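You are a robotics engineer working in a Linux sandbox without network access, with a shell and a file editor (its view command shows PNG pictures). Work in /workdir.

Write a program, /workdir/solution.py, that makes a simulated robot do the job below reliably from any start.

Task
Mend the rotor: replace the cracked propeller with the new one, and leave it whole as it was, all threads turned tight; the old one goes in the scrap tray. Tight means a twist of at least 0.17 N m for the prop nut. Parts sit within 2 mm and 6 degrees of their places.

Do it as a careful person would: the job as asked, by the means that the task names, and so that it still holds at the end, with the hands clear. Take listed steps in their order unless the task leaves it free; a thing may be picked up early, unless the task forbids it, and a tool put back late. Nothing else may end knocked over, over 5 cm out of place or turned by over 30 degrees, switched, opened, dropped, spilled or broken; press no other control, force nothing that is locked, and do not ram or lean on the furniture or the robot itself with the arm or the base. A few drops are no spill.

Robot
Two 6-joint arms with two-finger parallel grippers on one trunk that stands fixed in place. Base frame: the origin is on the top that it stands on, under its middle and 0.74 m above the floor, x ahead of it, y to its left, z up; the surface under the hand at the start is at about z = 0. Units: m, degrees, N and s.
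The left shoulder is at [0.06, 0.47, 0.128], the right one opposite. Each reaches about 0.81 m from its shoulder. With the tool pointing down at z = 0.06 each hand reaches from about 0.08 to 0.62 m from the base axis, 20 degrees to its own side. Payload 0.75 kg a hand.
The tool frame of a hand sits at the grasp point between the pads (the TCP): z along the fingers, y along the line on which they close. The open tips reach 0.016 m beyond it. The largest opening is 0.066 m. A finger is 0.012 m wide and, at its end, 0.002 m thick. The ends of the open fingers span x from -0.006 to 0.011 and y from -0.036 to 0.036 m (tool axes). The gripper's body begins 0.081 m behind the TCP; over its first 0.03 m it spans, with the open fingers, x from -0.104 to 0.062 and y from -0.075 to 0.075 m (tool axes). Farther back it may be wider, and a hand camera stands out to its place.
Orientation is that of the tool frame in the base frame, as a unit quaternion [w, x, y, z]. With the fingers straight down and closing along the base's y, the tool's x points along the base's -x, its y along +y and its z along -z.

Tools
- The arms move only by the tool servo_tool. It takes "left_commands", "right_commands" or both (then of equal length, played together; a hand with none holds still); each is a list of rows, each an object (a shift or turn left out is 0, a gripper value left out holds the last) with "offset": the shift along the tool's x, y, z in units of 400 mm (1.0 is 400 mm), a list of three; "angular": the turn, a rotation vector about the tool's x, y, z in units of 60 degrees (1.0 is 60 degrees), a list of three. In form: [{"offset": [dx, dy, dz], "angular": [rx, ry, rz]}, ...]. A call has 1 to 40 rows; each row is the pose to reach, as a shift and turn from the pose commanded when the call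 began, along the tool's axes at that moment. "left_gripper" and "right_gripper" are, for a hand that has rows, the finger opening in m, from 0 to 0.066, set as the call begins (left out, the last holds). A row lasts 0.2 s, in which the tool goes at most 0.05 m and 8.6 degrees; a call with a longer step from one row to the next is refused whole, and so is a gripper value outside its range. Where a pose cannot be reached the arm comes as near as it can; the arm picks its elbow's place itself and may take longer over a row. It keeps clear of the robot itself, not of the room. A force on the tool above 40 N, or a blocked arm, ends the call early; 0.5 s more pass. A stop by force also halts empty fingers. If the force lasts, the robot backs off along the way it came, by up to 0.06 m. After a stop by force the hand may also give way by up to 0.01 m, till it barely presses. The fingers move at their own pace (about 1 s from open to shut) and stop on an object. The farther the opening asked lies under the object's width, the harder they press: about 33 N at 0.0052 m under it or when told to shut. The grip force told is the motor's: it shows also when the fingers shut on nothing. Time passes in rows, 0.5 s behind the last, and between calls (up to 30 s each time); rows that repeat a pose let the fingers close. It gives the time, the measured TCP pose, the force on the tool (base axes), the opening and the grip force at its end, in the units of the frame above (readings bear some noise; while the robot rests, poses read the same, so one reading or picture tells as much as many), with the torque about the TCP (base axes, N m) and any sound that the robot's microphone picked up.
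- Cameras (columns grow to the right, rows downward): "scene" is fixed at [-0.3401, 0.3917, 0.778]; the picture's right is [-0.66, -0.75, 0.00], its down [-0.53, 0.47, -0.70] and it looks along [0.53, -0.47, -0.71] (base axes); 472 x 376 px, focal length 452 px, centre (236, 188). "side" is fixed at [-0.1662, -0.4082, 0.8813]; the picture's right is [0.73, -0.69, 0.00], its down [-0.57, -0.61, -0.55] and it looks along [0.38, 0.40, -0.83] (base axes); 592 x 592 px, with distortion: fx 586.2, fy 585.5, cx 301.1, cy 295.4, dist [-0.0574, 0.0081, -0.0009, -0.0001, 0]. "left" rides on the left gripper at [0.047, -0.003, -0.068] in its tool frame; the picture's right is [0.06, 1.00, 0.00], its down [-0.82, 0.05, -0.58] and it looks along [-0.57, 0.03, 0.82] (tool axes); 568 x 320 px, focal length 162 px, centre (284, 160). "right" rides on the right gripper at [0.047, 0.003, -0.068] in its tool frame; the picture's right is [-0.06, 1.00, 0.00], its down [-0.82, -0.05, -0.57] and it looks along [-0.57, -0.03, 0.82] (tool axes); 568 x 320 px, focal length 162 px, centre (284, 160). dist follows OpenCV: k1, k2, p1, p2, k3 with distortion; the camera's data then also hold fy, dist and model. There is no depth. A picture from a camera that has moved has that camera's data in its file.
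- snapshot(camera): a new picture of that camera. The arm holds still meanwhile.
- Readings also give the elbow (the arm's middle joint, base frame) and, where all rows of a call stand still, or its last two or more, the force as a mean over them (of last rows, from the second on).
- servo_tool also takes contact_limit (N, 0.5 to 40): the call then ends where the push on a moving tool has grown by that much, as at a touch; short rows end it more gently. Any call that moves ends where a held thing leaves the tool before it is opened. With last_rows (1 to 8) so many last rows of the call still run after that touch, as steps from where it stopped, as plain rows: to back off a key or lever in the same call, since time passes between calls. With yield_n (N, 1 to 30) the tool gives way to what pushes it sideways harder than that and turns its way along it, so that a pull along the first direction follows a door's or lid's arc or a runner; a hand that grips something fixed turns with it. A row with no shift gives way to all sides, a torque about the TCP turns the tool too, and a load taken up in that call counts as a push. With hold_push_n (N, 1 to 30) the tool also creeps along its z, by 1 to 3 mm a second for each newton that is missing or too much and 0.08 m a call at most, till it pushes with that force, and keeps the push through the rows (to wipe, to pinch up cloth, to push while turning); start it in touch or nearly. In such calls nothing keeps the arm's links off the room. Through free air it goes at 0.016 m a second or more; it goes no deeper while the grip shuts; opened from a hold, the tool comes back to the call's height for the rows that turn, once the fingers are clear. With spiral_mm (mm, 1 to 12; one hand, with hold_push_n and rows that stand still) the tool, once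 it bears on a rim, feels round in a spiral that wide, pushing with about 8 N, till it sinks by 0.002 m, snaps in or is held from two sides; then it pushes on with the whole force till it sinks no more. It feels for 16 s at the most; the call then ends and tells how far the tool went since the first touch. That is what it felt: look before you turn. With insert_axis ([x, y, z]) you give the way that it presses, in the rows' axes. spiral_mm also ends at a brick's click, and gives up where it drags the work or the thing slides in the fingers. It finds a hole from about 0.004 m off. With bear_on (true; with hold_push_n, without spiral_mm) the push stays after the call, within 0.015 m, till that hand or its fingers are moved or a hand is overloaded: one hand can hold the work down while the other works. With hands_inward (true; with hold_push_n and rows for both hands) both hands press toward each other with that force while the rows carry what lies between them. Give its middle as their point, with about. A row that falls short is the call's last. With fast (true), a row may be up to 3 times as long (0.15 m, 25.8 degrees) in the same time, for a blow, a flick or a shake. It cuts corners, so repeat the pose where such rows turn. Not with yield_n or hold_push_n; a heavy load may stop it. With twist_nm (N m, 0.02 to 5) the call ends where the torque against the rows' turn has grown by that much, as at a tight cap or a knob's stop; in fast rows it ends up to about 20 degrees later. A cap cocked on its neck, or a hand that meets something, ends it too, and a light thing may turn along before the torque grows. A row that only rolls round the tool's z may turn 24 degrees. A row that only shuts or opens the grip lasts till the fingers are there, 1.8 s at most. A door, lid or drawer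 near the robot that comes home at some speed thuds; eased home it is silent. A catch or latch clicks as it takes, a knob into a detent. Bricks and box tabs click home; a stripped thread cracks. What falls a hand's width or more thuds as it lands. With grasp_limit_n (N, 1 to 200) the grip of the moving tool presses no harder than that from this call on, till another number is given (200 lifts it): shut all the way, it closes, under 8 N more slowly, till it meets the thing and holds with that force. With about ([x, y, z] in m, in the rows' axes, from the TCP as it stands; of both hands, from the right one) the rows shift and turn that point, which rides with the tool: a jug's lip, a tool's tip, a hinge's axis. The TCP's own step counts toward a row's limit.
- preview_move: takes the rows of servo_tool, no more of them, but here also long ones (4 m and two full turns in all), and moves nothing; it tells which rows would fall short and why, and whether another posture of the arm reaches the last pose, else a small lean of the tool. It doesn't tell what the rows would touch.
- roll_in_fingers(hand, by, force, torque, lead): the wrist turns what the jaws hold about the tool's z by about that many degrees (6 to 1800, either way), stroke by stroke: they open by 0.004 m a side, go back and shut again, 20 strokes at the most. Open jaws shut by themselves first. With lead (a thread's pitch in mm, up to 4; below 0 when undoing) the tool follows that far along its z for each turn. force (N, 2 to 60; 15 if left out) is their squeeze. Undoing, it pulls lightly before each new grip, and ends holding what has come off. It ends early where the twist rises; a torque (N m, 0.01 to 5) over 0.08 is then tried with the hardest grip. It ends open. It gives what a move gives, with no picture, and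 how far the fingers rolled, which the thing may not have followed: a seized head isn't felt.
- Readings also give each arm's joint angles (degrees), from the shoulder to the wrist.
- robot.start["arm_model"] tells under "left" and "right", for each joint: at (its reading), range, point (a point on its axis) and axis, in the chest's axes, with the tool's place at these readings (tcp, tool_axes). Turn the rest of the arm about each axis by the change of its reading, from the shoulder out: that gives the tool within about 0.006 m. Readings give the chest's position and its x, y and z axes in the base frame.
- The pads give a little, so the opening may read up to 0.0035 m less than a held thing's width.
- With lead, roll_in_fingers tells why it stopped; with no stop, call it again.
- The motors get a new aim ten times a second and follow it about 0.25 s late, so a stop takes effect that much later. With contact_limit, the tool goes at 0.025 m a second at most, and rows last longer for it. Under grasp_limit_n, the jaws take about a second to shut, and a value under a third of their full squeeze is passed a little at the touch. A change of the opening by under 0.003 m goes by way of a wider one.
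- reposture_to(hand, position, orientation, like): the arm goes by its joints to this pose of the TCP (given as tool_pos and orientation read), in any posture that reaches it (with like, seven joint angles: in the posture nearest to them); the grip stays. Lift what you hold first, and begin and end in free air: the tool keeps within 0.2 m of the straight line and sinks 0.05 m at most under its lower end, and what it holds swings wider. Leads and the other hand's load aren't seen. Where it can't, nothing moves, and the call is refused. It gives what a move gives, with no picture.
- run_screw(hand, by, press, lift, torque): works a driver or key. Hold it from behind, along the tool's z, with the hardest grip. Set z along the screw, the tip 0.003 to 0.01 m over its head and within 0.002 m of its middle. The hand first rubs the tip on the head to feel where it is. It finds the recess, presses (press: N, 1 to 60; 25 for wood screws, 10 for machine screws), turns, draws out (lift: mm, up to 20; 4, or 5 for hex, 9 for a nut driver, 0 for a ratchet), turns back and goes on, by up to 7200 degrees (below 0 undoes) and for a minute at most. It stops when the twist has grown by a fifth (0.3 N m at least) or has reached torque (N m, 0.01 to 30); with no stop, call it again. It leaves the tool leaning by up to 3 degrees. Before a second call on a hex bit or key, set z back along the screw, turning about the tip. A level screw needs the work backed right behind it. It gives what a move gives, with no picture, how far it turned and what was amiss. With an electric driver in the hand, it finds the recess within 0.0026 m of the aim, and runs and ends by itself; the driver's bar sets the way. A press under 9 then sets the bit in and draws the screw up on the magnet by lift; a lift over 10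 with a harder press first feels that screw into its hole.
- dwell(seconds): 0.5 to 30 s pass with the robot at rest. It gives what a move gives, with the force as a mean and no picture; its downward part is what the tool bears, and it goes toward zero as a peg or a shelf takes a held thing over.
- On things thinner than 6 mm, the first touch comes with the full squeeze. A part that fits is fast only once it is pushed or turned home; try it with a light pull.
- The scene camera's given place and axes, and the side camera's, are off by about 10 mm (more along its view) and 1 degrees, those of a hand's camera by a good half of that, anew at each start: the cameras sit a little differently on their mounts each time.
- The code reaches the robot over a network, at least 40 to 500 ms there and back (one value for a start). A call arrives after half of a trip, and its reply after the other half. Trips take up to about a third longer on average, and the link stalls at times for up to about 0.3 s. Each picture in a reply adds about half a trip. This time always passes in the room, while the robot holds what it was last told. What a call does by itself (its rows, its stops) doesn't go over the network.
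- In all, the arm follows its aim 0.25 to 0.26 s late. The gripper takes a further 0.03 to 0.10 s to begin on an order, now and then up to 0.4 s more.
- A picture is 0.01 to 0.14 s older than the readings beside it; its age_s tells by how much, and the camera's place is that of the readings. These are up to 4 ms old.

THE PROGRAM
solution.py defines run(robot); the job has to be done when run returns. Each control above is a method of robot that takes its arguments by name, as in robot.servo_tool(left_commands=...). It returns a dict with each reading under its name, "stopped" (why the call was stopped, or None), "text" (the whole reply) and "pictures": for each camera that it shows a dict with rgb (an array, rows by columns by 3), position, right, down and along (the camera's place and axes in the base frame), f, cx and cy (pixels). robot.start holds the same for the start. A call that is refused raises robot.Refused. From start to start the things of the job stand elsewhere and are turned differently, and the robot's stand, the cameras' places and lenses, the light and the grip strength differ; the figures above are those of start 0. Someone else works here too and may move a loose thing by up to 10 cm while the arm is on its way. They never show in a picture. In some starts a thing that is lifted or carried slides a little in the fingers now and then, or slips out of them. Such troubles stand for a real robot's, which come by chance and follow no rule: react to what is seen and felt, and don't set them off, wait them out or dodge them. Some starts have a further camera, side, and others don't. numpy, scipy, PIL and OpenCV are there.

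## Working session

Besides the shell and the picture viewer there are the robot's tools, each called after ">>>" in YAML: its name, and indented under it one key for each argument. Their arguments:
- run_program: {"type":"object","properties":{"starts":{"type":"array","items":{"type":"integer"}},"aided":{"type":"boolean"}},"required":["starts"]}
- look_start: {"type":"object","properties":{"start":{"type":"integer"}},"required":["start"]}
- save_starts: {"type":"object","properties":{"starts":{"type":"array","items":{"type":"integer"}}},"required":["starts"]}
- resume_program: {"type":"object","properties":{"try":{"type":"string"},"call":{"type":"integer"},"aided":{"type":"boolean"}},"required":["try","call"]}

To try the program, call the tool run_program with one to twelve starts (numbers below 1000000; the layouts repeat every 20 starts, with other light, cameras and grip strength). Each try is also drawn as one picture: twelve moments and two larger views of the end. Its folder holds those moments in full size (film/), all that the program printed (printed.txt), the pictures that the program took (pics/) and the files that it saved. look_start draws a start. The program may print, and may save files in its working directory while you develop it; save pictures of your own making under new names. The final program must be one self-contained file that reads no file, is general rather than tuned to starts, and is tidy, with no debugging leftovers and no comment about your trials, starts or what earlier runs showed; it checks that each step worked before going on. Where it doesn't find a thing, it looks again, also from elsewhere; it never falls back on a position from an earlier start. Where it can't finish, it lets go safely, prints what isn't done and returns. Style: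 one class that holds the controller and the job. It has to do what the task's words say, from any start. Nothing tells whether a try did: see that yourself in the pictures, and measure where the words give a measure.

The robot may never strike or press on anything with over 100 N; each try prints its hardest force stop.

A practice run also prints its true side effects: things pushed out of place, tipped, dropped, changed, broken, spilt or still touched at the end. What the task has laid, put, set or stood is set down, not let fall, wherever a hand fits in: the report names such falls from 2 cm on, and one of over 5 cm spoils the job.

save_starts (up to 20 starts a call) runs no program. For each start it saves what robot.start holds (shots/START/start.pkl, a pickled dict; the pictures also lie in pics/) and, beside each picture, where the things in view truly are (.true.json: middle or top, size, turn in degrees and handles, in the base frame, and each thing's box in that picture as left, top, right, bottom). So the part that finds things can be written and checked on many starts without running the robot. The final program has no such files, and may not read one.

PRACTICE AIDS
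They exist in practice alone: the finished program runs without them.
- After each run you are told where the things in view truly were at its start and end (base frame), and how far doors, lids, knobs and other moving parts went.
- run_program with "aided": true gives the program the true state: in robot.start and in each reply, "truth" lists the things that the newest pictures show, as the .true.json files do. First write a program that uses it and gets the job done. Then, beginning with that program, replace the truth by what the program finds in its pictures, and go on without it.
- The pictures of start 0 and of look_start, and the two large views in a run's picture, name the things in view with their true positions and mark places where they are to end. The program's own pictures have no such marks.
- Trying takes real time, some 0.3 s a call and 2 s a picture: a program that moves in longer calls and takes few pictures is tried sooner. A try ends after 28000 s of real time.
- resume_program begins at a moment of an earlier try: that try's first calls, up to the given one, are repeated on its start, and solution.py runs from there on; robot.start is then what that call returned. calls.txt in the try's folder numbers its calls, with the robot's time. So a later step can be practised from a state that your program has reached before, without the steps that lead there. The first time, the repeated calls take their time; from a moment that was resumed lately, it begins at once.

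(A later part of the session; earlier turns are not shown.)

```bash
        raise RuntimeError(f'the {item.name} is nowhere to be seen')

    # ------------------------------------------------------------------ handling

    def facing(self, hand, item, place, turn=0.0):
        """The same place of a part, spun as far as its symmetry allows to suit the wrist."""
        angle = wrap(self.azimuth(hand, place) + turn - heading(place[:3, 1]))
        return place @ pose(rz=180 * round(angle / 180) if item.bladed else angle)

    def best_grip(self, hand, item):
        """The pose of a part in the fingers, which lean as far as it takes to bring it over the shaft."""
        over = self.facing(hand, item, self.stand[hand] @ pose(z=HOVER))
        for lean in range(0, 22 if item.bladed else 1, 3):
            hold = pose(z=item.height / 2, rz=90) @ pose(ry=180 - lean) @ pose(-item.offset, 0, item.height / 2 - TIP)
            if self.reaches(hand, over @ hold):
                break
        return inverse(hold)

    def approach(self, hand, item, place):
        """The clear tool pose in reach that comes nearest to holding a part at a place, and that place spun to suit."""
        middle, options = pose(z=item.height / 2), []
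        pitches = {pitch: middle @ pose(rx=pitch) @ inverse(item.grip @ middle) for pitch in range(-150, 151, 5)}
        for spin in range(0, 360, 180 if item.bladed else 15):
            spun = place @ pose(rz=spin)
            for pitch, hold in pitches.items():
                tool = spun @ hold
                wrist = abs(wrap(heading(-tool[:3, 0]) - self.azimuth(hand, tool)))
                if tool[2, 2] < -0.75 and wrist < 160:
                    options.append((abs(pitch) + 0.03 * wrist + 30 * abs(tool[2, 1]), tool, spun))
        for cost, tool, spun in sorted(options, key=lambda o: o[0]):
            way = [tool @ pose(z=-back) for back in (0, 40, 80)]
            if all(self.reaches(hand, p) and self.clear(hand, p) for p in way + [pose(z=60) @ way[-1]]):
                self.note('  approach', item.name, cost, self.split(hand, tool))
                return tool, spun
        raise RuntimeError(f'the {hand} hand has no room for the {item.name}')

    def holds(self, hand, item):
        return -3.2 < self.opening(hand) - item.width < 0.0

    def well_held(self, hand, item, depth):
        """Whether a part sits straight in the fingers, and at least so deep."""
        askew = vector(inverse(self.best_grip(hand, item)) @ item.grip)[3]
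        return abs(askew) < 9 and TIP - transform(item.grip, (0, 0, item.height))[2] > depth

    def carried(self, hand, item):
        return self.tool(hand) @ item.grip

    def on_stand(self, hand, item):
        """The shift and rotation vector of a held part from the foot of the stand."""
        return vector(inverse(self.stand[hand]) @ self.carried(hand, item))

    def seize(self, hand, item, place):
        """Close the fingers, which are open over a part, on it, as deep as what lies under it allows."""
        target = place @ inverse(item.grip)
        flat = abs(place[2, 2]) > 0.8
        for _ in range(3):
            self.settle(hand, pose(z=4.5 * flat) @ target, 0.9, 2.2)
            if item.state == 'loose' and flat:
                self.press(hand, 2, 2)
            elif item.state == 'on' and item is not self.nut:
                self.grip(hand, 0, grasp_limit_n=3)
                self.note('  light', item.name, self.miss(hand, target), *self.ft(hand))
                self.press(hand, 8, 2)
            self.grip(hand, 0, grasp_limit_n=200)
            self.note('  seized', item.name, self.miss(hand, target), *self.ft(hand))
            if self.holds(hand, item):
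                item.grip, item.state = inverse(self.tool(hand)) @ place, 'held'
                item.grip[1, 3] -= transform(item.grip, (0, 0, item.height / 2))[1]
                return
            self.grip(hand, item.width + 13)
            self.move(hand, pose(z=15) @ self.aim(hand))
        raise RuntimeError(f'the fingers do not close on the {item.name}')

    def withdraw(self, hand, item, state, back=45.0):
        """Let go of a part and draw the fingers clear of it."""
        self.grip(hand, item.width + 16)
        item.state = state
        self.settle(hand, self.tool(hand) @ pose(z=-back), 4, back / 2, stride=10)

    def lift_off(self, hand, item):
        """Draw a held part up off the shaft; tell whether it came."""
        self.settle(hand, pose(z=HOVER - self.on_stand(hand, item)[2]) @ self.tool(hand), 3, 9, stride=7)
        self.note('lifted', item.name, self.on_stand(hand, item), *self.ft(hand), self.true(item))
        return self.on_stand(hand, item)[2] > SHAFT_TOP + 6

    def take_off(self, hand, item):
        if self.inspect(hand, item) is None:
            return
        item.grip, place = self.best_grip(hand, item), self.facing(hand, item, item.place)
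        self.move(hand, pose(z=SHAFT_TOP + 5 - place[2, 3]) @ place @ inverse(item.grip), item.width + 13)
        self.seize(hand, item, place)
        if not self.lift_off(hand, item):
            raise RuntimeError(f'the {item.name} does not come off')
        self.measure_grip(hand, item)

    def carry(self, hand, item, target):
        """Bring a held part over the stand's height to a tool pose; a propeller turns where its blades have room."""
        def aloft(tool):
            return pose(z=max(0.0, (self.stand[hand] @ pose(z=HOVER))[2, 3] - (tool @ item.grip)[2, 3])) @ tool

        way = [aloft(self.aim(hand))]
        if item.bladed:
            room = self.tray[:2, 3] if item is self.old else (200, -240)
            if way[0][0, 3] < 175 and abs(way[0][1, 3]) < 150:
                way.append(pose(175 - way[0][0, 3], SIDE[hand] * 60) @ way[0])
            way += [pose(*room - p[:2, 3], 15) @ p for p in (way[0], aloft(target))]
        for place in way + [aloft(target), target]:
            if np.abs(vector(inverse(self.aim(hand)) @ place)).max() > 3:
                self.move(hand, place, step=16)
                self.measure_grip(hand, item)

    def set_down(self, hand, item, place):
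        tool = self.approach(hand, item, place)[0]
        self.carry(hand, item, pose(z=45) @ tool)
        self.lower(hand, item, place)

    def lower(self, hand, item, place):
        """Set a part down on a place just under it."""
        self.settle(hand, pose(z=24) @ self.approach(hand, item, place)[0], 2.5, 7)
        self.press(hand, 3, 4)
        self.note('pressed', item.name, vector(self.carried(hand, item)), *self.ft(hand))
        if not self.holds(hand, item):
            raise RuntimeError(f'the {item.name} has slipped out')
        item.place = self.carried(hand, item)
        self.withdraw(hand, item, 'loose')

    def pick_up(self, hand, item):
        """Take a loose part that the hand has just found, and lift it a little."""
        for back, span in ((80, 14), (38, 8)):
            item.grip = self.best_grip(hand, item)
            tool, item.place = self.approach(hand, item, item.place)
            item.grip = inverse(tool) @ item.place
            self.travel(hand, tool @ pose(z=-back))
            self.measure_part(hand, item, span)
        self.grip(hand, item.width + 13)
        self.seize(hand, item, item.place)
        self.settle(hand, self.tool(hand) @ pose(z=-20), 4, 5, stride=9)
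        if item.bladed:
            tips = transform(self.carried(hand, item), [(0, -140, 0), (0, 140, 0)])[:, :2] - self.shoulder[hand][:2]
            tip = min(tips, key=np.linalg.norm)
            self.move(hand, pose(*tip * max(0.0, 135 / np.linalg.norm(tip) - 1)) @ self.aim(hand), step=10)
        if self.tool(hand)[2, 2] > -0.96:
            self.move(hand, self.aim(hand) @ pose(z=-60), step=16)
        self.measure_grip(hand, item)

    def fetch(self, hand, item):
        """Get a loose part into the fingers, upright and deep enough for the shaft."""
        for attempt in range(6):
            finder = self.find(hand, item)
            self.pick_up(finder, item)
            if item.spot is None:
                place = self.carried(finder, item)
                item.spot = inverse(self.stand[hand]) @ pose(*place[:2, 3], 4, rz=heading(place[:3, 0]))
            if finder == hand and self.well_held(hand, item, min(item.height - 3, 9) if attempt < 2 else 3):
                return
            self.put_back(finder, item)
        raise RuntimeError(f'the {item.name} cannot be gripped well')

    def put_back(self, hand, item):
        """Set a part down on its spot, to take it anew."""
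        place = self.stand[hand] @ item.spot
        tool = self.approach(hand, item, place)[0]
        if np.abs(vector(inverse(self.tool(hand)) @ tool)).max() < 35:
            self.lower(hand, item, place)
        else:
            self.set_down(hand, item, place)

    def put_on(self, hand, item, depth, turn=0.0):
        """Thread a held part on to the shaft until its underside is at a height."""
        def above(height):
            return self.facing(hand, item, self.stand[hand] @ pose(z=height), turn) @ inverse(item.grip)

        self.carry(hand, item, above(HOVER))
        if not self.well_held(hand, item, 2):
            self.put_back(hand, item)
            raise RuntimeError(f'the {item.name} has slid in the fingers')
        self.settle(hand, above(SHAFT_TOP + 6), 0.6, 3.5)
        self.note('  over', self.on_stand(hand, item), self.true(item))
        if np.hypot(*self.on_stand(hand, item)[:2]) > 2:
            raise RuntimeError(f'the {item.name} does not come over the shaft')
        self.press(hand, 4, 4)
        self.note('  pushed', self.on_stand(hand, item), *self.ft(hand), self.true(item), self.look(hand).name)
        if self.on_stand(hand, item)[2] > SHAFT_TOP - 4:
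            self.press(hand, 8, 2, spiral_mm=3)
            self.note('  SPIRAL', self.on_stand(hand, item), *self.ft(hand), self.true(item), self.look(hand).name)
        for _ in range(2):
            if depth + 2 < self.on_stand(hand, item)[2] < SHAFT_TOP - 4:
                self.press(hand, 6, 5, (0, 6, -6, 6, -6, 0))
                self.note('  WIGGLED', self.on_stand(hand, item), *self.ft(hand), self.true(item), self.look(hand).name)
        reached = self.on_stand(hand, item)
        if not self.holds(hand, item) or reached[2] > SHAFT_TOP - 4 or np.hypot(*reached[:2]) > 5:
            raise RuntimeError(f'the {item.name} does not go on to the shaft')

    def take_nut(self, hand, height, turn):
        """Grip the nut on the shaft anew, with the wrist wound to a turn from the middle of its range."""
        nut = self.nut
        self.grip(hand, nut.width + 15)
        nut.grip, nut.state = self.best_grip(hand, nut), 'on'
        place = self.facing(hand, nut, self.stand[hand] @ pose(z=np.clip(height, nut.seat, THREAD_TOP)), turn)
        self.roll(hand, self.split(hand, self.aim(hand))[6] - self.split(hand, place @ inverse(nut.grip))[6])
        self.seize(hand, nut, place)

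    def tighten(self, hand):
        """Turn the nut by small steps until it resists with a twist well over the one asked for."""
        twists = [0.0, 0.0]
        for _ in range(45):
            self.roll(hand, 2.5)
            twists.append(self.state[hand + '_torque'][2])
            if min(twists[-3:]) > 0.3:
                break
        self.note('  twists', np.array(twists[2:]), self.true(self.nut))
        return np.convolve(twists, np.ones(3) / 3).max() > 0.25

    # ------------------------------------------------------------------ the job

    def survey(self):
        for hand in HANDS:
            self.move(hand, down(230, SIDE[hand] * 330, 300, -SIDE[hand] * 90))
            self.calibrate(hand)
        self.new.place = self.discover(self.new.name, HANDS[::-1], partial(self.spot_part, self.new))
        self.tray = self.discover('scrap tray', HANDS, self.spot_tray)
        self.stand = dict.fromkeys(HANDS, self.discover('stand', HANDS, self.spot_stand))
        self.fitter = 'left' if self.reaches('left', self.stand['left'] @ down(0, 0, 175, 0)) else 'right'
        views = []
        for hand in sorted(HANDS, key=lambda h: h == self.fitter):
            views += [self.measure_stand(hand, height) for height in (270, 205)]
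        views.append(self.measure_stand(self.fitter, 270, 70 * SIDE[self.fitter]))
        self.note('survey', self.fitter, self.level['left'], self.level['right'])
        self.map_table(views)

    def remove_nut(self, hand, nut):
        height = self.inspect(hand, nut) if nut.state == 'on' else None
        if height is not None:
            for _ in range(11):
                self.take_nut(hand, height, -STROKE / 2)
                self.roll(hand, -STROKE, -THREAD_PITCH * STROKE / 360)
                height += THREAD_PITCH * STROKE / 360
                self.note('  turned', self.on_stand(hand, nut), *self.ft(hand), self.true(nut))
                aim = self.aim(hand)
                if height > THREAD_TOP:
                    if self.lift_off(hand, nut):
                        break
                    self.move(hand, aim)
            else:
                raise RuntimeError('the prop nut does not come off')
        if nut.state == 'held':
            self.set_down(hand, nut, self.stand[hand] @ nut.spot)

    def remove_washer(self, hand, washer):
        if washer.state == 'on':
            self.take_off(hand, washer)
        if washer.state == 'held':
            self.set_down(hand, washer, self.stand[hand] @ washer.spot)

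    def scrap_propeller(self, hand, old):
        if old.state == 'on':
            self.take_off(hand, old)
        if old.state == 'loose':
            hand = self.find(hand, old)
            self.pick_up(hand, old)
        across = self.facing(hand, old, pose(*self.tray[:2, 3], HOVER + 15, rz=heading(self.tray[:3, 0])))
        self.carry(hand, old, across @ inverse(old.grip))
        view = self.look(hand, old)
        result = self.spot_tray(view, pose(*self.tray[:2, 3]), 130)
        self.note('tray', view.name, vector(result.place), result.score)
        if result.score < SURE:
            raise RuntimeError('the scrap tray is not where it was')
        self.tray = pose(*result.place[:3, 3], rz=heading(result.place[:3, 0]))
        self.set_down(hand, old, self.tray @ pose(z=4, rz=90))

    def fit_part(self, hand, item):
        if item.state == 'on':
            self.take_off(hand, item)
        if item.state == 'loose':
            self.measure_stand(hand)
            self.fetch(hand, item)
        self.put_on(hand, item, item.seat)
        self.withdraw(hand, item, 'on')
        height = self.inspect(hand, item)
        if height is None or height > item.seat + 2:
            raise RuntimeError(f'the {item.name} does not sit on the stand')

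    def fit_nut(self, hand, nut):
        if nut.state == 'loose':
            self.measure_stand(hand)
            self.fetch(hand, nut)
        if nut.state == 'held':
            self.put_on(hand, nut, THREAD_TOP, STROKE / 2)
            height = THREAD_TOP
        else:
            height = self.inspect(hand, nut)
        for _ in range(9):
            if height is None:
                raise RuntimeError('the prop nut is not on the shaft')
            self.take_nut(hand, height, STROKE / 2)
            push = dict(hold_push_n=3) if height > THREAD_TOP - 2 else {}
            free = self.roll(hand, STROKE, THREAD_PITCH * STROKE / 360, 10, twist_nm=0.1, **push)
            height -= THREAD_PITCH * STROKE / 360
            self.note('  turned', self.on_stand(hand, nut), *self.ft(hand), self.true(nut))
            if not free:
                break
        self.withdraw(hand, nut, 'on')
        height = self.inspect(hand, nut)
        if height is None or height > nut.seat + 2:
            raise RuntimeError('the prop nut does not run down to the washer')
        self.take_nut(hand, height, 60)
        if not self.tighten(hand):
            raise RuntimeError('the prop nut does not get tight')
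        self.withdraw(hand, nut, 'on')
        self.inspect(hand, nut)

    def recover(self, item):
        """After a mishap, get the hand clear and find out where its part is."""
        hand = self.busy
        if item.state != 'held':
            self.move(hand, self.tool(hand) @ pose(z=-40))
            return
        reached = self.on_stand(hand, item)
        near = np.hypot(*reached[:2]) < 30
        if self.holds(hand, item) and not (np.hypot(*reached[:2]) < 5 and reached[2] < SHAFT_TOP - 4):
            self.move(hand, pose(z=30) @ self.tool(hand), step=10)
            return
        item.place = self.carried(hand, item)
        self.withdraw(hand, item, 'loose', 30)
        if near:
            self.inspect(hand, item)

    def run(self):
        self.survey()
        steps = ((self.remove_nut, self.fitter, self.nut), (self.remove_washer, self.fitter, self.washer),
                 (self.scrap_propeller, 'left', self.old), (self.fit_part, 'right', self.new),
                 (self.fit_part, self.fitter, self.washer), (self.fit_nut, self.fitter, self.nut))
        for step, hand, item in steps:
            for attempt in range(4):
                self.note('=====', step.__name__, item.name)
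                try:
                    step(hand, item)
                    break
                except RuntimeError as error:
                    self.note('MISHAP', error, vector(self.tool(hand)), self.true(item))
                    self.recover(item)
            else:
                raise RuntimeError('gave up')
        self.use(None)
EOF
sed -i 's/^from types import SimpleNamespace/from functools import partial\nfrom types import SimpleNamespace/' head.py
cat > main.py <<'EOF'


def run(robot):
    job = RotorRepair(Spy(robot))
    try:
        job.run()
    except Exception:
        print(traceback.format_exc()[-200:]); print(traceback.format_exc(), file=LOG, flush=True)
EOF
./mk.sh head.py job.py dbg.py main.py
```

```text
(no output)
```

>>> run_program:
  starts: [2,17]
  aided: true

```text
start 2: the program ran to its end; ended at 296 s after 175 calls; force stops 0; side effects: rotor cracked is still touched; picture: runs/019_start2/film.png
truly, at the start (base frame, m): new propeller middle [0.12, -0.27, 0.007], turned 61.0 degrees; prop washer middle [0.3, -0.04, 0.13], turned -90.0 degrees; prop nut middle [0.3, -0.04, 0.144], turned -90.0 degrees; cracked propeller middle [0.3, -0.04, 0.119], turned -90.0 degrees; scrap tray top [0.355, 0.21, 0.004], turned -90.0 degrees; peg board middle [0.192, -0.231, 0.008], turned -66.0 degrees; leaflet middle [0.567, -0.2, 0.133], turned -77.0 degrees; scrap tray middle [0.355, 0.21, 0.014], turned -90.0 degrees
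truly, at the end (base frame, m): new propeller middle [0.12, -0.27, 0.007], turned 61.0 degrees; prop washer middle [0.181, -0.038, 0.005], turned -62.0 degrees; prop nut middle [0.181, 0.024, 0.01], turned 179.0 degrees; cracked propeller middle [0.355, 0.214, 0.198], turned -90.0 degrees; scrap tray top [0.355, 0.21, 0.004], turned -90.0 degrees; scrap tray middle [0.355, 0.21, 0.014], turned -90.0 degrees; peg board middle [0.192, -0.231, 0.008], turned -66.0 degrees; leaflet middle [0.567, -0.2, 0.133], turned -77.0 degrees
Traceback (most recent call last):
  File "solution.py", line 1038, in run
    job.run()
    ~~~~~~~^^
  File "solution.py", line 991, in run
    raise RuntimeError('gave up')
RuntimeError: gave up

start 17: the program ran to its end; ended at 541 s after 371 calls; force stops 0; side effects: none; picture: runs/019_start17/film.png
truly, at the start (base frame, m): new propeller middle [0.243, -0.265, 0.011], turned 62.0 degrees; prop washer middle [0.1, -0.09, 0.13], turned -90.0 degrees; prop nut middle [0.1, -0.09, 0.144], turned -90.0 degrees; cracked propeller middle [0.1, -0.09, 0.119], turned -90.0 degrees; scrap tray top [0.155, 0.16, 0.004], turned -90.0 degrees; leaflet middle [0.451, -0.138, 0.133], turned -94.0 degrees; peg board middle [0.173, -0.322, 0.008], turned -103.0 degrees
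truly, at the end (base frame, m): new propeller middle [0.1, -0.09, 0.119], turned 90.0 degrees; prop washer middle [0.1, -0.09, 0.13], turned 13.0 degrees; prop nut middle [0.1, -0.09, 0.144], turned -134.0 degrees; cracked propeller middle [0.154, 0.16, 0.011], turned 0.0 degrees; scrap tray top [0.155, 0.16, 0.004], turned -90.0 degrees; peg board middle [0.173, -0.322, 0.008], turned -103.0 degrees; scrap tray middle [0.155, 0.16, 0.014], turned -90.0 degrees; leaflet middle [0.451, -0.138, 0.133], turned -94.0 degrees
```

```bash
cd /workdir; ls; ls dev; ls runs | tail -8; cat dev/head.py
```

```text
__pycache__
dev
pics
runs
shots
solution.py
start0
a1.py
a2.py
a3.py
a4.py
a5.py
a6.py
a7.py
a8.py
b1.py
b2.py
b3.py
base.py
dbg.py
e1.py
e2.py
e3.py
e4.py
edit.py
fingers.py
head.py
head_old.py
job.py
job_v1.py
kin.py
lib.py
main.py
mk.sh
mont.py
mounts.pkl
ov.pkl
poses.pkl
prop.pkl
resume.py
standfit.py
tools.py
vis.py
x1.py
016_start0
016_start1
017_start1
017_start2
017_start3
018_start2
019_start17
019_start2
"""Mend the rotor: change the cracked propeller on the thrust stand.

Lengths are in mm and angles in degrees; poses are 4x4 matrices. The arms' readings are some
millimetres and degrees off, so each hand measures with its own camera where things lie in the
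frame of its own readings, and moves in that frame.
"""
from functools import partial
from types import SimpleNamespace

import cv2
import numpy as np
from scipy.spatial.transform import Rotation

HANDS = ('left', 'right')
SIDE = {'left': 1, 'right': -1}
OPEN = 66.0
TIP = 16.0
WRIST = 200.0
REACH = 588.0
CRUISE = 210.0

# Directions in log-RGB along which a body stands out from what surrounds it.
DARK = (-1 / 3, -1 / 3, -1 / 3)
LIGHT = (1 / 3, 1 / 3, 1 / 3)
BLUE = (-1.0, 0.0, 1.0)
WARM = (1.5, 0.5, -2.0)
WOOD = (1.5, 0.7, -1.4)
RED = (1.0, -1.0, 0.0)
NOT_RED = (-1.0, 1.0, 0.0)
ANY = (0.0, 0.0, 0.0)


def pose(x=0.0, y=0.0, z=0.0, rx=0.0, ry=0.0, rz=0.0):
    """A shift and a rotation vector as a matrix."""
    out = np.eye(4)
    out[:3, :3] = Rotation.from_rotvec([rx, ry, rz], degrees=True).as_matrix()
    out[:3, 3] = x, y, z
    return out


def vector(matrix):
    """The inverse of pose()."""
    return np.r_[matrix[:3, 3], Rotation.from_matrix(matrix[:3, :3]).as_rotvec(degrees=True)]


def inverse(matrix):
    return np.linalg.inv(matrix)


def transform(matrix, points):
    return np.asarray(points) @ matrix[:3, :3].T + matrix[:3, 3]


def wrap(angle, period=360.0):
    return (angle + period / 2) % period - period / 2


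def heading(direction):
    return np.degrees(np.arctan2(direction[1], direction[0]))


def turned(place, rotation):
    """A pose turned about its own origin by a rotation vector in the base frame."""
    out = pose(0, 0, 0, *rotation) @ place
    out[:3, 3] = place[:3, 3]
    return out


def tilt(direction):
    """The rotation vector that leans the vertical over into a direction."""
    axis = np.cross((0, 0, 1), direction)
    return axis * np.degrees(np.arccos(np.clip(direction[2], -1, 1))) / max(np.linalg.norm(axis), 1e-9)


def down(x, y, z, yaw):
    """A tool pose with the fingers straight down and the camera on the side opposite to yaw."""
    return pose(x, y, z, rz=yaw) @ pose(ry=180)


def cylinder(radius, *heights):
    angles = np.linspace(0, 2 * np.pi, 40, endpoint=False)
    return np.array([[radius * np.cos(a), radius * np.sin(a), z] for z in heights for a in angles])


def box(xs, ys, zs):
    return np.array([[x, y, z] for x in xs for y in ys for z in zs], float)


def body(corners, cue=None, margin=3, weight=1.0):
    """A convex body. Its outline is matched if it has a cue; it hides what lies behind it if it has a margin."""
    return SimpleNamespace(corners=corners, cue=cue, margin=margin, weight=weight)


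def project(view, points):
    return points[..., :2] / np.maximum(points[..., 2:], 1.0) * view.focal + view.centre


def sample(image, pixels):
    flat = pixels.astype(np.float32).reshape(-1, pixels.shape[-2], 2)
    parts = [cv2.remap(image, flat[i:i + 30000], None, cv2.INTER_LINEAR, borderMode=cv2.BORDER_REPLICATE)
             for i in range(0, len(flat), 30000)]
    return np.concatenate(parts).reshape(pixels.shape[:-1] + image.shape[2:])


def log_colours(view, mask, blur):
    """The picture's log colours; not a number where it is masked or ends."""
    levels = np.log(cv2.GaussianBlur(view.image, (0, 0), blur) + 12)
    levels[mask > 0] = levels[[0, -1]] = levels[:, [0, -1]] = np.nan
    return levels


def outline(view, place, bodies, mask, gap=1.5):
    """Visible points on the silhouettes of bodies, listed front to back, and the mask of what they hide."""
    mask = mask.copy()
    height, width = mask.shape
    to_camera = inverse(view.camera) @ place
    found = [(np.zeros((0, 3)), np.zeros((0, 2)), np.zeros((0, 3)), np.zeros(0), np.zeros(0))]
    for index, item in enumerate(bodies):
        seen = transform(to_camera, item.corners)
        ahead = seen[:, 2] > 5
        if ahead.sum() < 3:
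            continue
        pixels = project(view, seen[ahead])
        hull = cv2.convexHull(pixels.astype(np.float32), returnPoints=False)[:, 0]
        if item.cue and ahead.all():
            step = pixels[np.roll(hull, -1)] - pixels[hull]
            length = np.linalg.norm(step, axis=1)
            run = np.r_[0, np.cumsum(length)]
            at = np.linspace(0, run[-1], int(np.clip(run[-1] / gap, 12, 600)), endpoint=False) + 1e-3
            side = np.searchsorted(run, at) - 1
            a, b = hull[side], np.roll(hull, -1)[side]
            t = (at - run[side]) / length[side]
            u, v = np.rint(pixels[a] + t[:, None] * step[side]).astype(int).T
            t = (t * seen[a, 2] / (t * seen[a, 2] + (1 - t) * seen[b, 2]))[:, None]
            keep = (u > 3) & (u < width - 4) & (v > 3) & (v < height - 4)
            keep[keep] = mask[v[keep], u[keep]] == 0
            count = keep.sum()
            found.append(((item.corners[a] * (1 - t) + item.corners[b] * t)[keep],
                          (step[side][:, ::-1] * (1, -1) / length[side, None])[keep],
                          np.tile(item.cue, (count, 1)), np.full(count, item.weight), np.full(count, index)))
        if item.margin:
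            polygon = np.rint(np.clip(pixels[hull], -3000, 3000)).astype(np.int32)
            cv2.fillConvexPoly(mask, polygon, 1)
            cv2.polylines(mask, [polygon], True, 1, item.margin)
    points, normals, cues, weights, owners = map(np.concatenate, zip(*found))
    return SimpleNamespace(points=points, normals=normals, cues=cues, weights=weights, owners=owners, mask=mask)


def contrast(difference, cues):
    """How well a difference of log colours across an edge agrees with its cue."""
    return np.where(cues.any(-1), (difference * cues).sum(-1), 0.6 * np.linalg.norm(difference, axis=-1))


def find_edges(view, pixels, edge, reach):
    """The offset along each normal to the likeliest edge with the right contrast, and how clear it is."""
    steps = np.arange(-reach - 2, reach + 2.01, 0.5)
    profile = sample(view.image, pixels[:, None] + steps[None, :, None] * edge.normals[:, None])
    slope = np.linalg.norm(profile[:, 2:] - profile[:, :-2], axis=2)[:, 2:-2]
    level = np.log(profile + 12)
    across = level[:, :-8] + level[:, 1:-7] - level[:, 8:] - level[:, 7:-1]
    agreement = np.clip(2 * contrast(across, edge.cues[:, None]), 0, 1)
    middle, steps = slope[:, 1:-1], steps[4:-4]
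    peak = (middle >= slope[:, :-2]) & (middle >= slope[:, 2:])
    merit = np.sqrt(middle) * agreement * peak * np.exp(-0.5 * (steps / reach) ** 2)
    row, best = np.arange(len(pixels)), merit.argmax(1)
    a, b, c = slope[row, best], slope[row, best + 1], slope[row, best + 2]
    offset = steps[best] + 0.25 * (a - c) / np.minimum(a - 2 * b + c, -1e-3)
    return offset, (merit[row, best] > 0) * agreement[row, best] * np.clip(b / 15, 0, 1)


def search(view, place, bodies, mask, spans, pivot=np.eye(4), blur=2.5, count=1):
    """The best poses of a grid about place, 25 mm apart at least; spans gives (range, step) by axis."""
    edge = outline(view, place, bodies, view.clear, gap=1.5 * blur)
    if len(edge.points) < 8:
        return [place]
    axes = [np.arange(-spans[k][0], spans[k][0] + 1e-6, spans[k][1]) if k in spans else [0.0]
            for k in ('x', 'y', 'z', 'rx', 'ry', 'rz')]
    grid = np.stack(np.meshgrid(*axes), -1).reshape(-1, 6)
    levels = log_colours(view, mask, blur / 2)
    to_camera = inverse(view.camera) @ place @ pivot
    points = transform(inverse(pivot), edge.points)
    merit = []
    for part in np.array_split(grid, len(grid) // 4000 + 1):
        turn = Rotation.from_rotvec(part[:, 3:], degrees=True).as_matrix()
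        pixels = project(view, transform(to_camera, points @ turn.transpose(0, 2, 1) + part[:, None, :3]))
        across = sample(levels, pixels - blur * edge.normals) - sample(levels, pixels + blur * edge.normals)
        merit.append(np.clip(np.nan_to_num(contrast(across, edge.cues)), 0, 0.6) @ edge.weights)
    merit, best = np.concatenate(merit), []
    for _ in range(count):
        best.append(grid[merit.argmax()])
        merit[np.linalg.norm(grid[:, :3] - best[-1][:3], axis=1) < 25] = -1
    return [place @ pivot @ pose(*b) @ inverse(pivot) for b in best]


def fit(view, place, bodies, mask, sigma, pivot=np.eye(4), prior=None, reaches=(5, 3.5, 2.5, 2, 2)):
    """Refine a pose on the picture's edges. sigma tells how far it may lie from the prior, about the pivot."""
    origin = (place if prior is None else prior) @ pivot
    current = place @ pivot
    stiffness = np.diag(np.asarray(sigma, float) ** -2)
    for reach in reaches:
        edge = outline(view, current @ inverse(pivot), bodies, mask)
        if len(edge.points) < 8:
            return SimpleNamespace(place=place, score=0.0, shares=np.zeros(len(bodies)))
        points = transform(inverse(pivot), edge.points)
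        target = project(view, transform(inverse(view.camera) @ current, points))
        offset, clarity = find_edges(view, target, edge, reach)
        target += offset[:, None] * edge.normals
        for narrowing in 0.6 ** np.arange(4):
            to_camera = inverse(view.camera) @ current
            seen = transform(to_camera, points)
            error = ((target - project(view, seen)) * edge.normals).sum(1)
            weight = clarity * edge.weights / (1 + (error / max(0.35, 0.45 * reach * narrowing)) ** 2) ** 2 / 0.36
            shift = np.c_[edge.normals, -(edge.normals * seen[:, :2]).sum(1) / seen[:, 2]] * view.focal / seen[:, 2:]
            shift = shift @ to_camera[:3, :3]
            jacobian = np.c_[shift, np.radians(np.cross(points, shift))]
            pull = jacobian.T @ (weight * error) - stiffness @ vector(inverse(origin) @ current)
            current = current @ pose(*np.linalg.solve(jacobian.T @ (jacobian * weight[:, None]) + stiffness, pull))
    matched = clarity * (np.abs(error) < 0.9)
    shares = [matched[edge.owners == k].sum() / max(8, (edge.owners == k).sum()) for k in range(len(bodies))]
    return SimpleNamespace(place=current @ inverse(pivot), score=matched.mean(), shares=np.array(shares))


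def moved(bodies, place, matched=True):
    return [body(transform(place, b.corners), b.cue if matched else None, b.margin, b.weight) for b in bodies]


def fingers(corners, opening, cue=None, margin=7):
    return [body((corners + (0, opening / 2, 0)) * (1, side, 1), cue, margin) for side in (-1, 1)]


def propeller(cue):
    """Bore, pin holes, blade roots, hub and blades; the blades lie along y."""
    sections = ((19, 8.0, 2.4), (62, 13.7, 3.4), (104, 11.0, 1.7), (128, 7.4, 0.4), (141, 2.4, 0.0))
    blade = np.array([[s * width, radius, 6.5 - s * rise] for radius, width, rise in sections for s in (1, -1)])
    return ([body(cylinder(4.17, 13), DARK, 0, 2)]
            + [body(cylinder(1.76, 13) + (s * 10.85, 0, 0), DARK, 0, 2) for s in (-1, 1)]
            + [body(box((-8, 8), (s * 12, s * 19), (2, 11)), margin=1) for s in (-1, 1)]
            + [body(cylinder(16.5, 0, 13), cue)] + [body(blade * (s, s, 1), cue, 5) for s in (-1, 1)])


# One finger, in the tool frame, with y counted outward from its pad.
FINGER_TIP = np.array([[12.53, 10.78, -4], [9.11, 0.03, 16.04], [-1.22, 0.01, 16.01], [-17.85, 4.65, -30]])
FINGER = np.r_[FINGER_TIP, [[9.1, 2.5, 16], [18, 22, -30], [18, 4, -30], [-18, 22, -30], [24, 40, -55],
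                            [-31, 4, -55], [24, 4, -55]]]

# Each part has its frame at the middle of its underside; the stand has its own on the table, under the shaft.
NUT = [body(cylinder(4.33, 19), DARK, 0), body(cylinder(14.5, 3.2, 19), WARM)]
WASHER = [body(cylinder(4.7, 9), ANY, 0), body(cylinder(15.5, 0, 9), BLUE)]
TRAY = [body(np.r_[box((-165, 165), (-47, 47), (0, 28)), box((-157, 157), (-55, 55), (0, 28))], RED)]
SHAFT_TOP, THREAD_PITCH, THREAD_TURNS = 148.0, 1.25, 6.1
STAND = [body(cylinder(4, 112, SHAFT_TOP)), body(cylinder(17.3, 107, 112)), body(box((-7, 7), (-32, -20), (80, 104))),
         body(cylinder(23.96, 107.3), BLUE), body(box((15, 62), (-16, 16), (30, 85)), margin=4),
         body(cylinder(28.0, 73.1, 74.7), LIGHT, weight=0.5), body(box((-62, -28), (-35, 35), (8, 22)), margin=2),
         body(box((-60, 60), (-60, 60), (0, 8)), DARK)]
```

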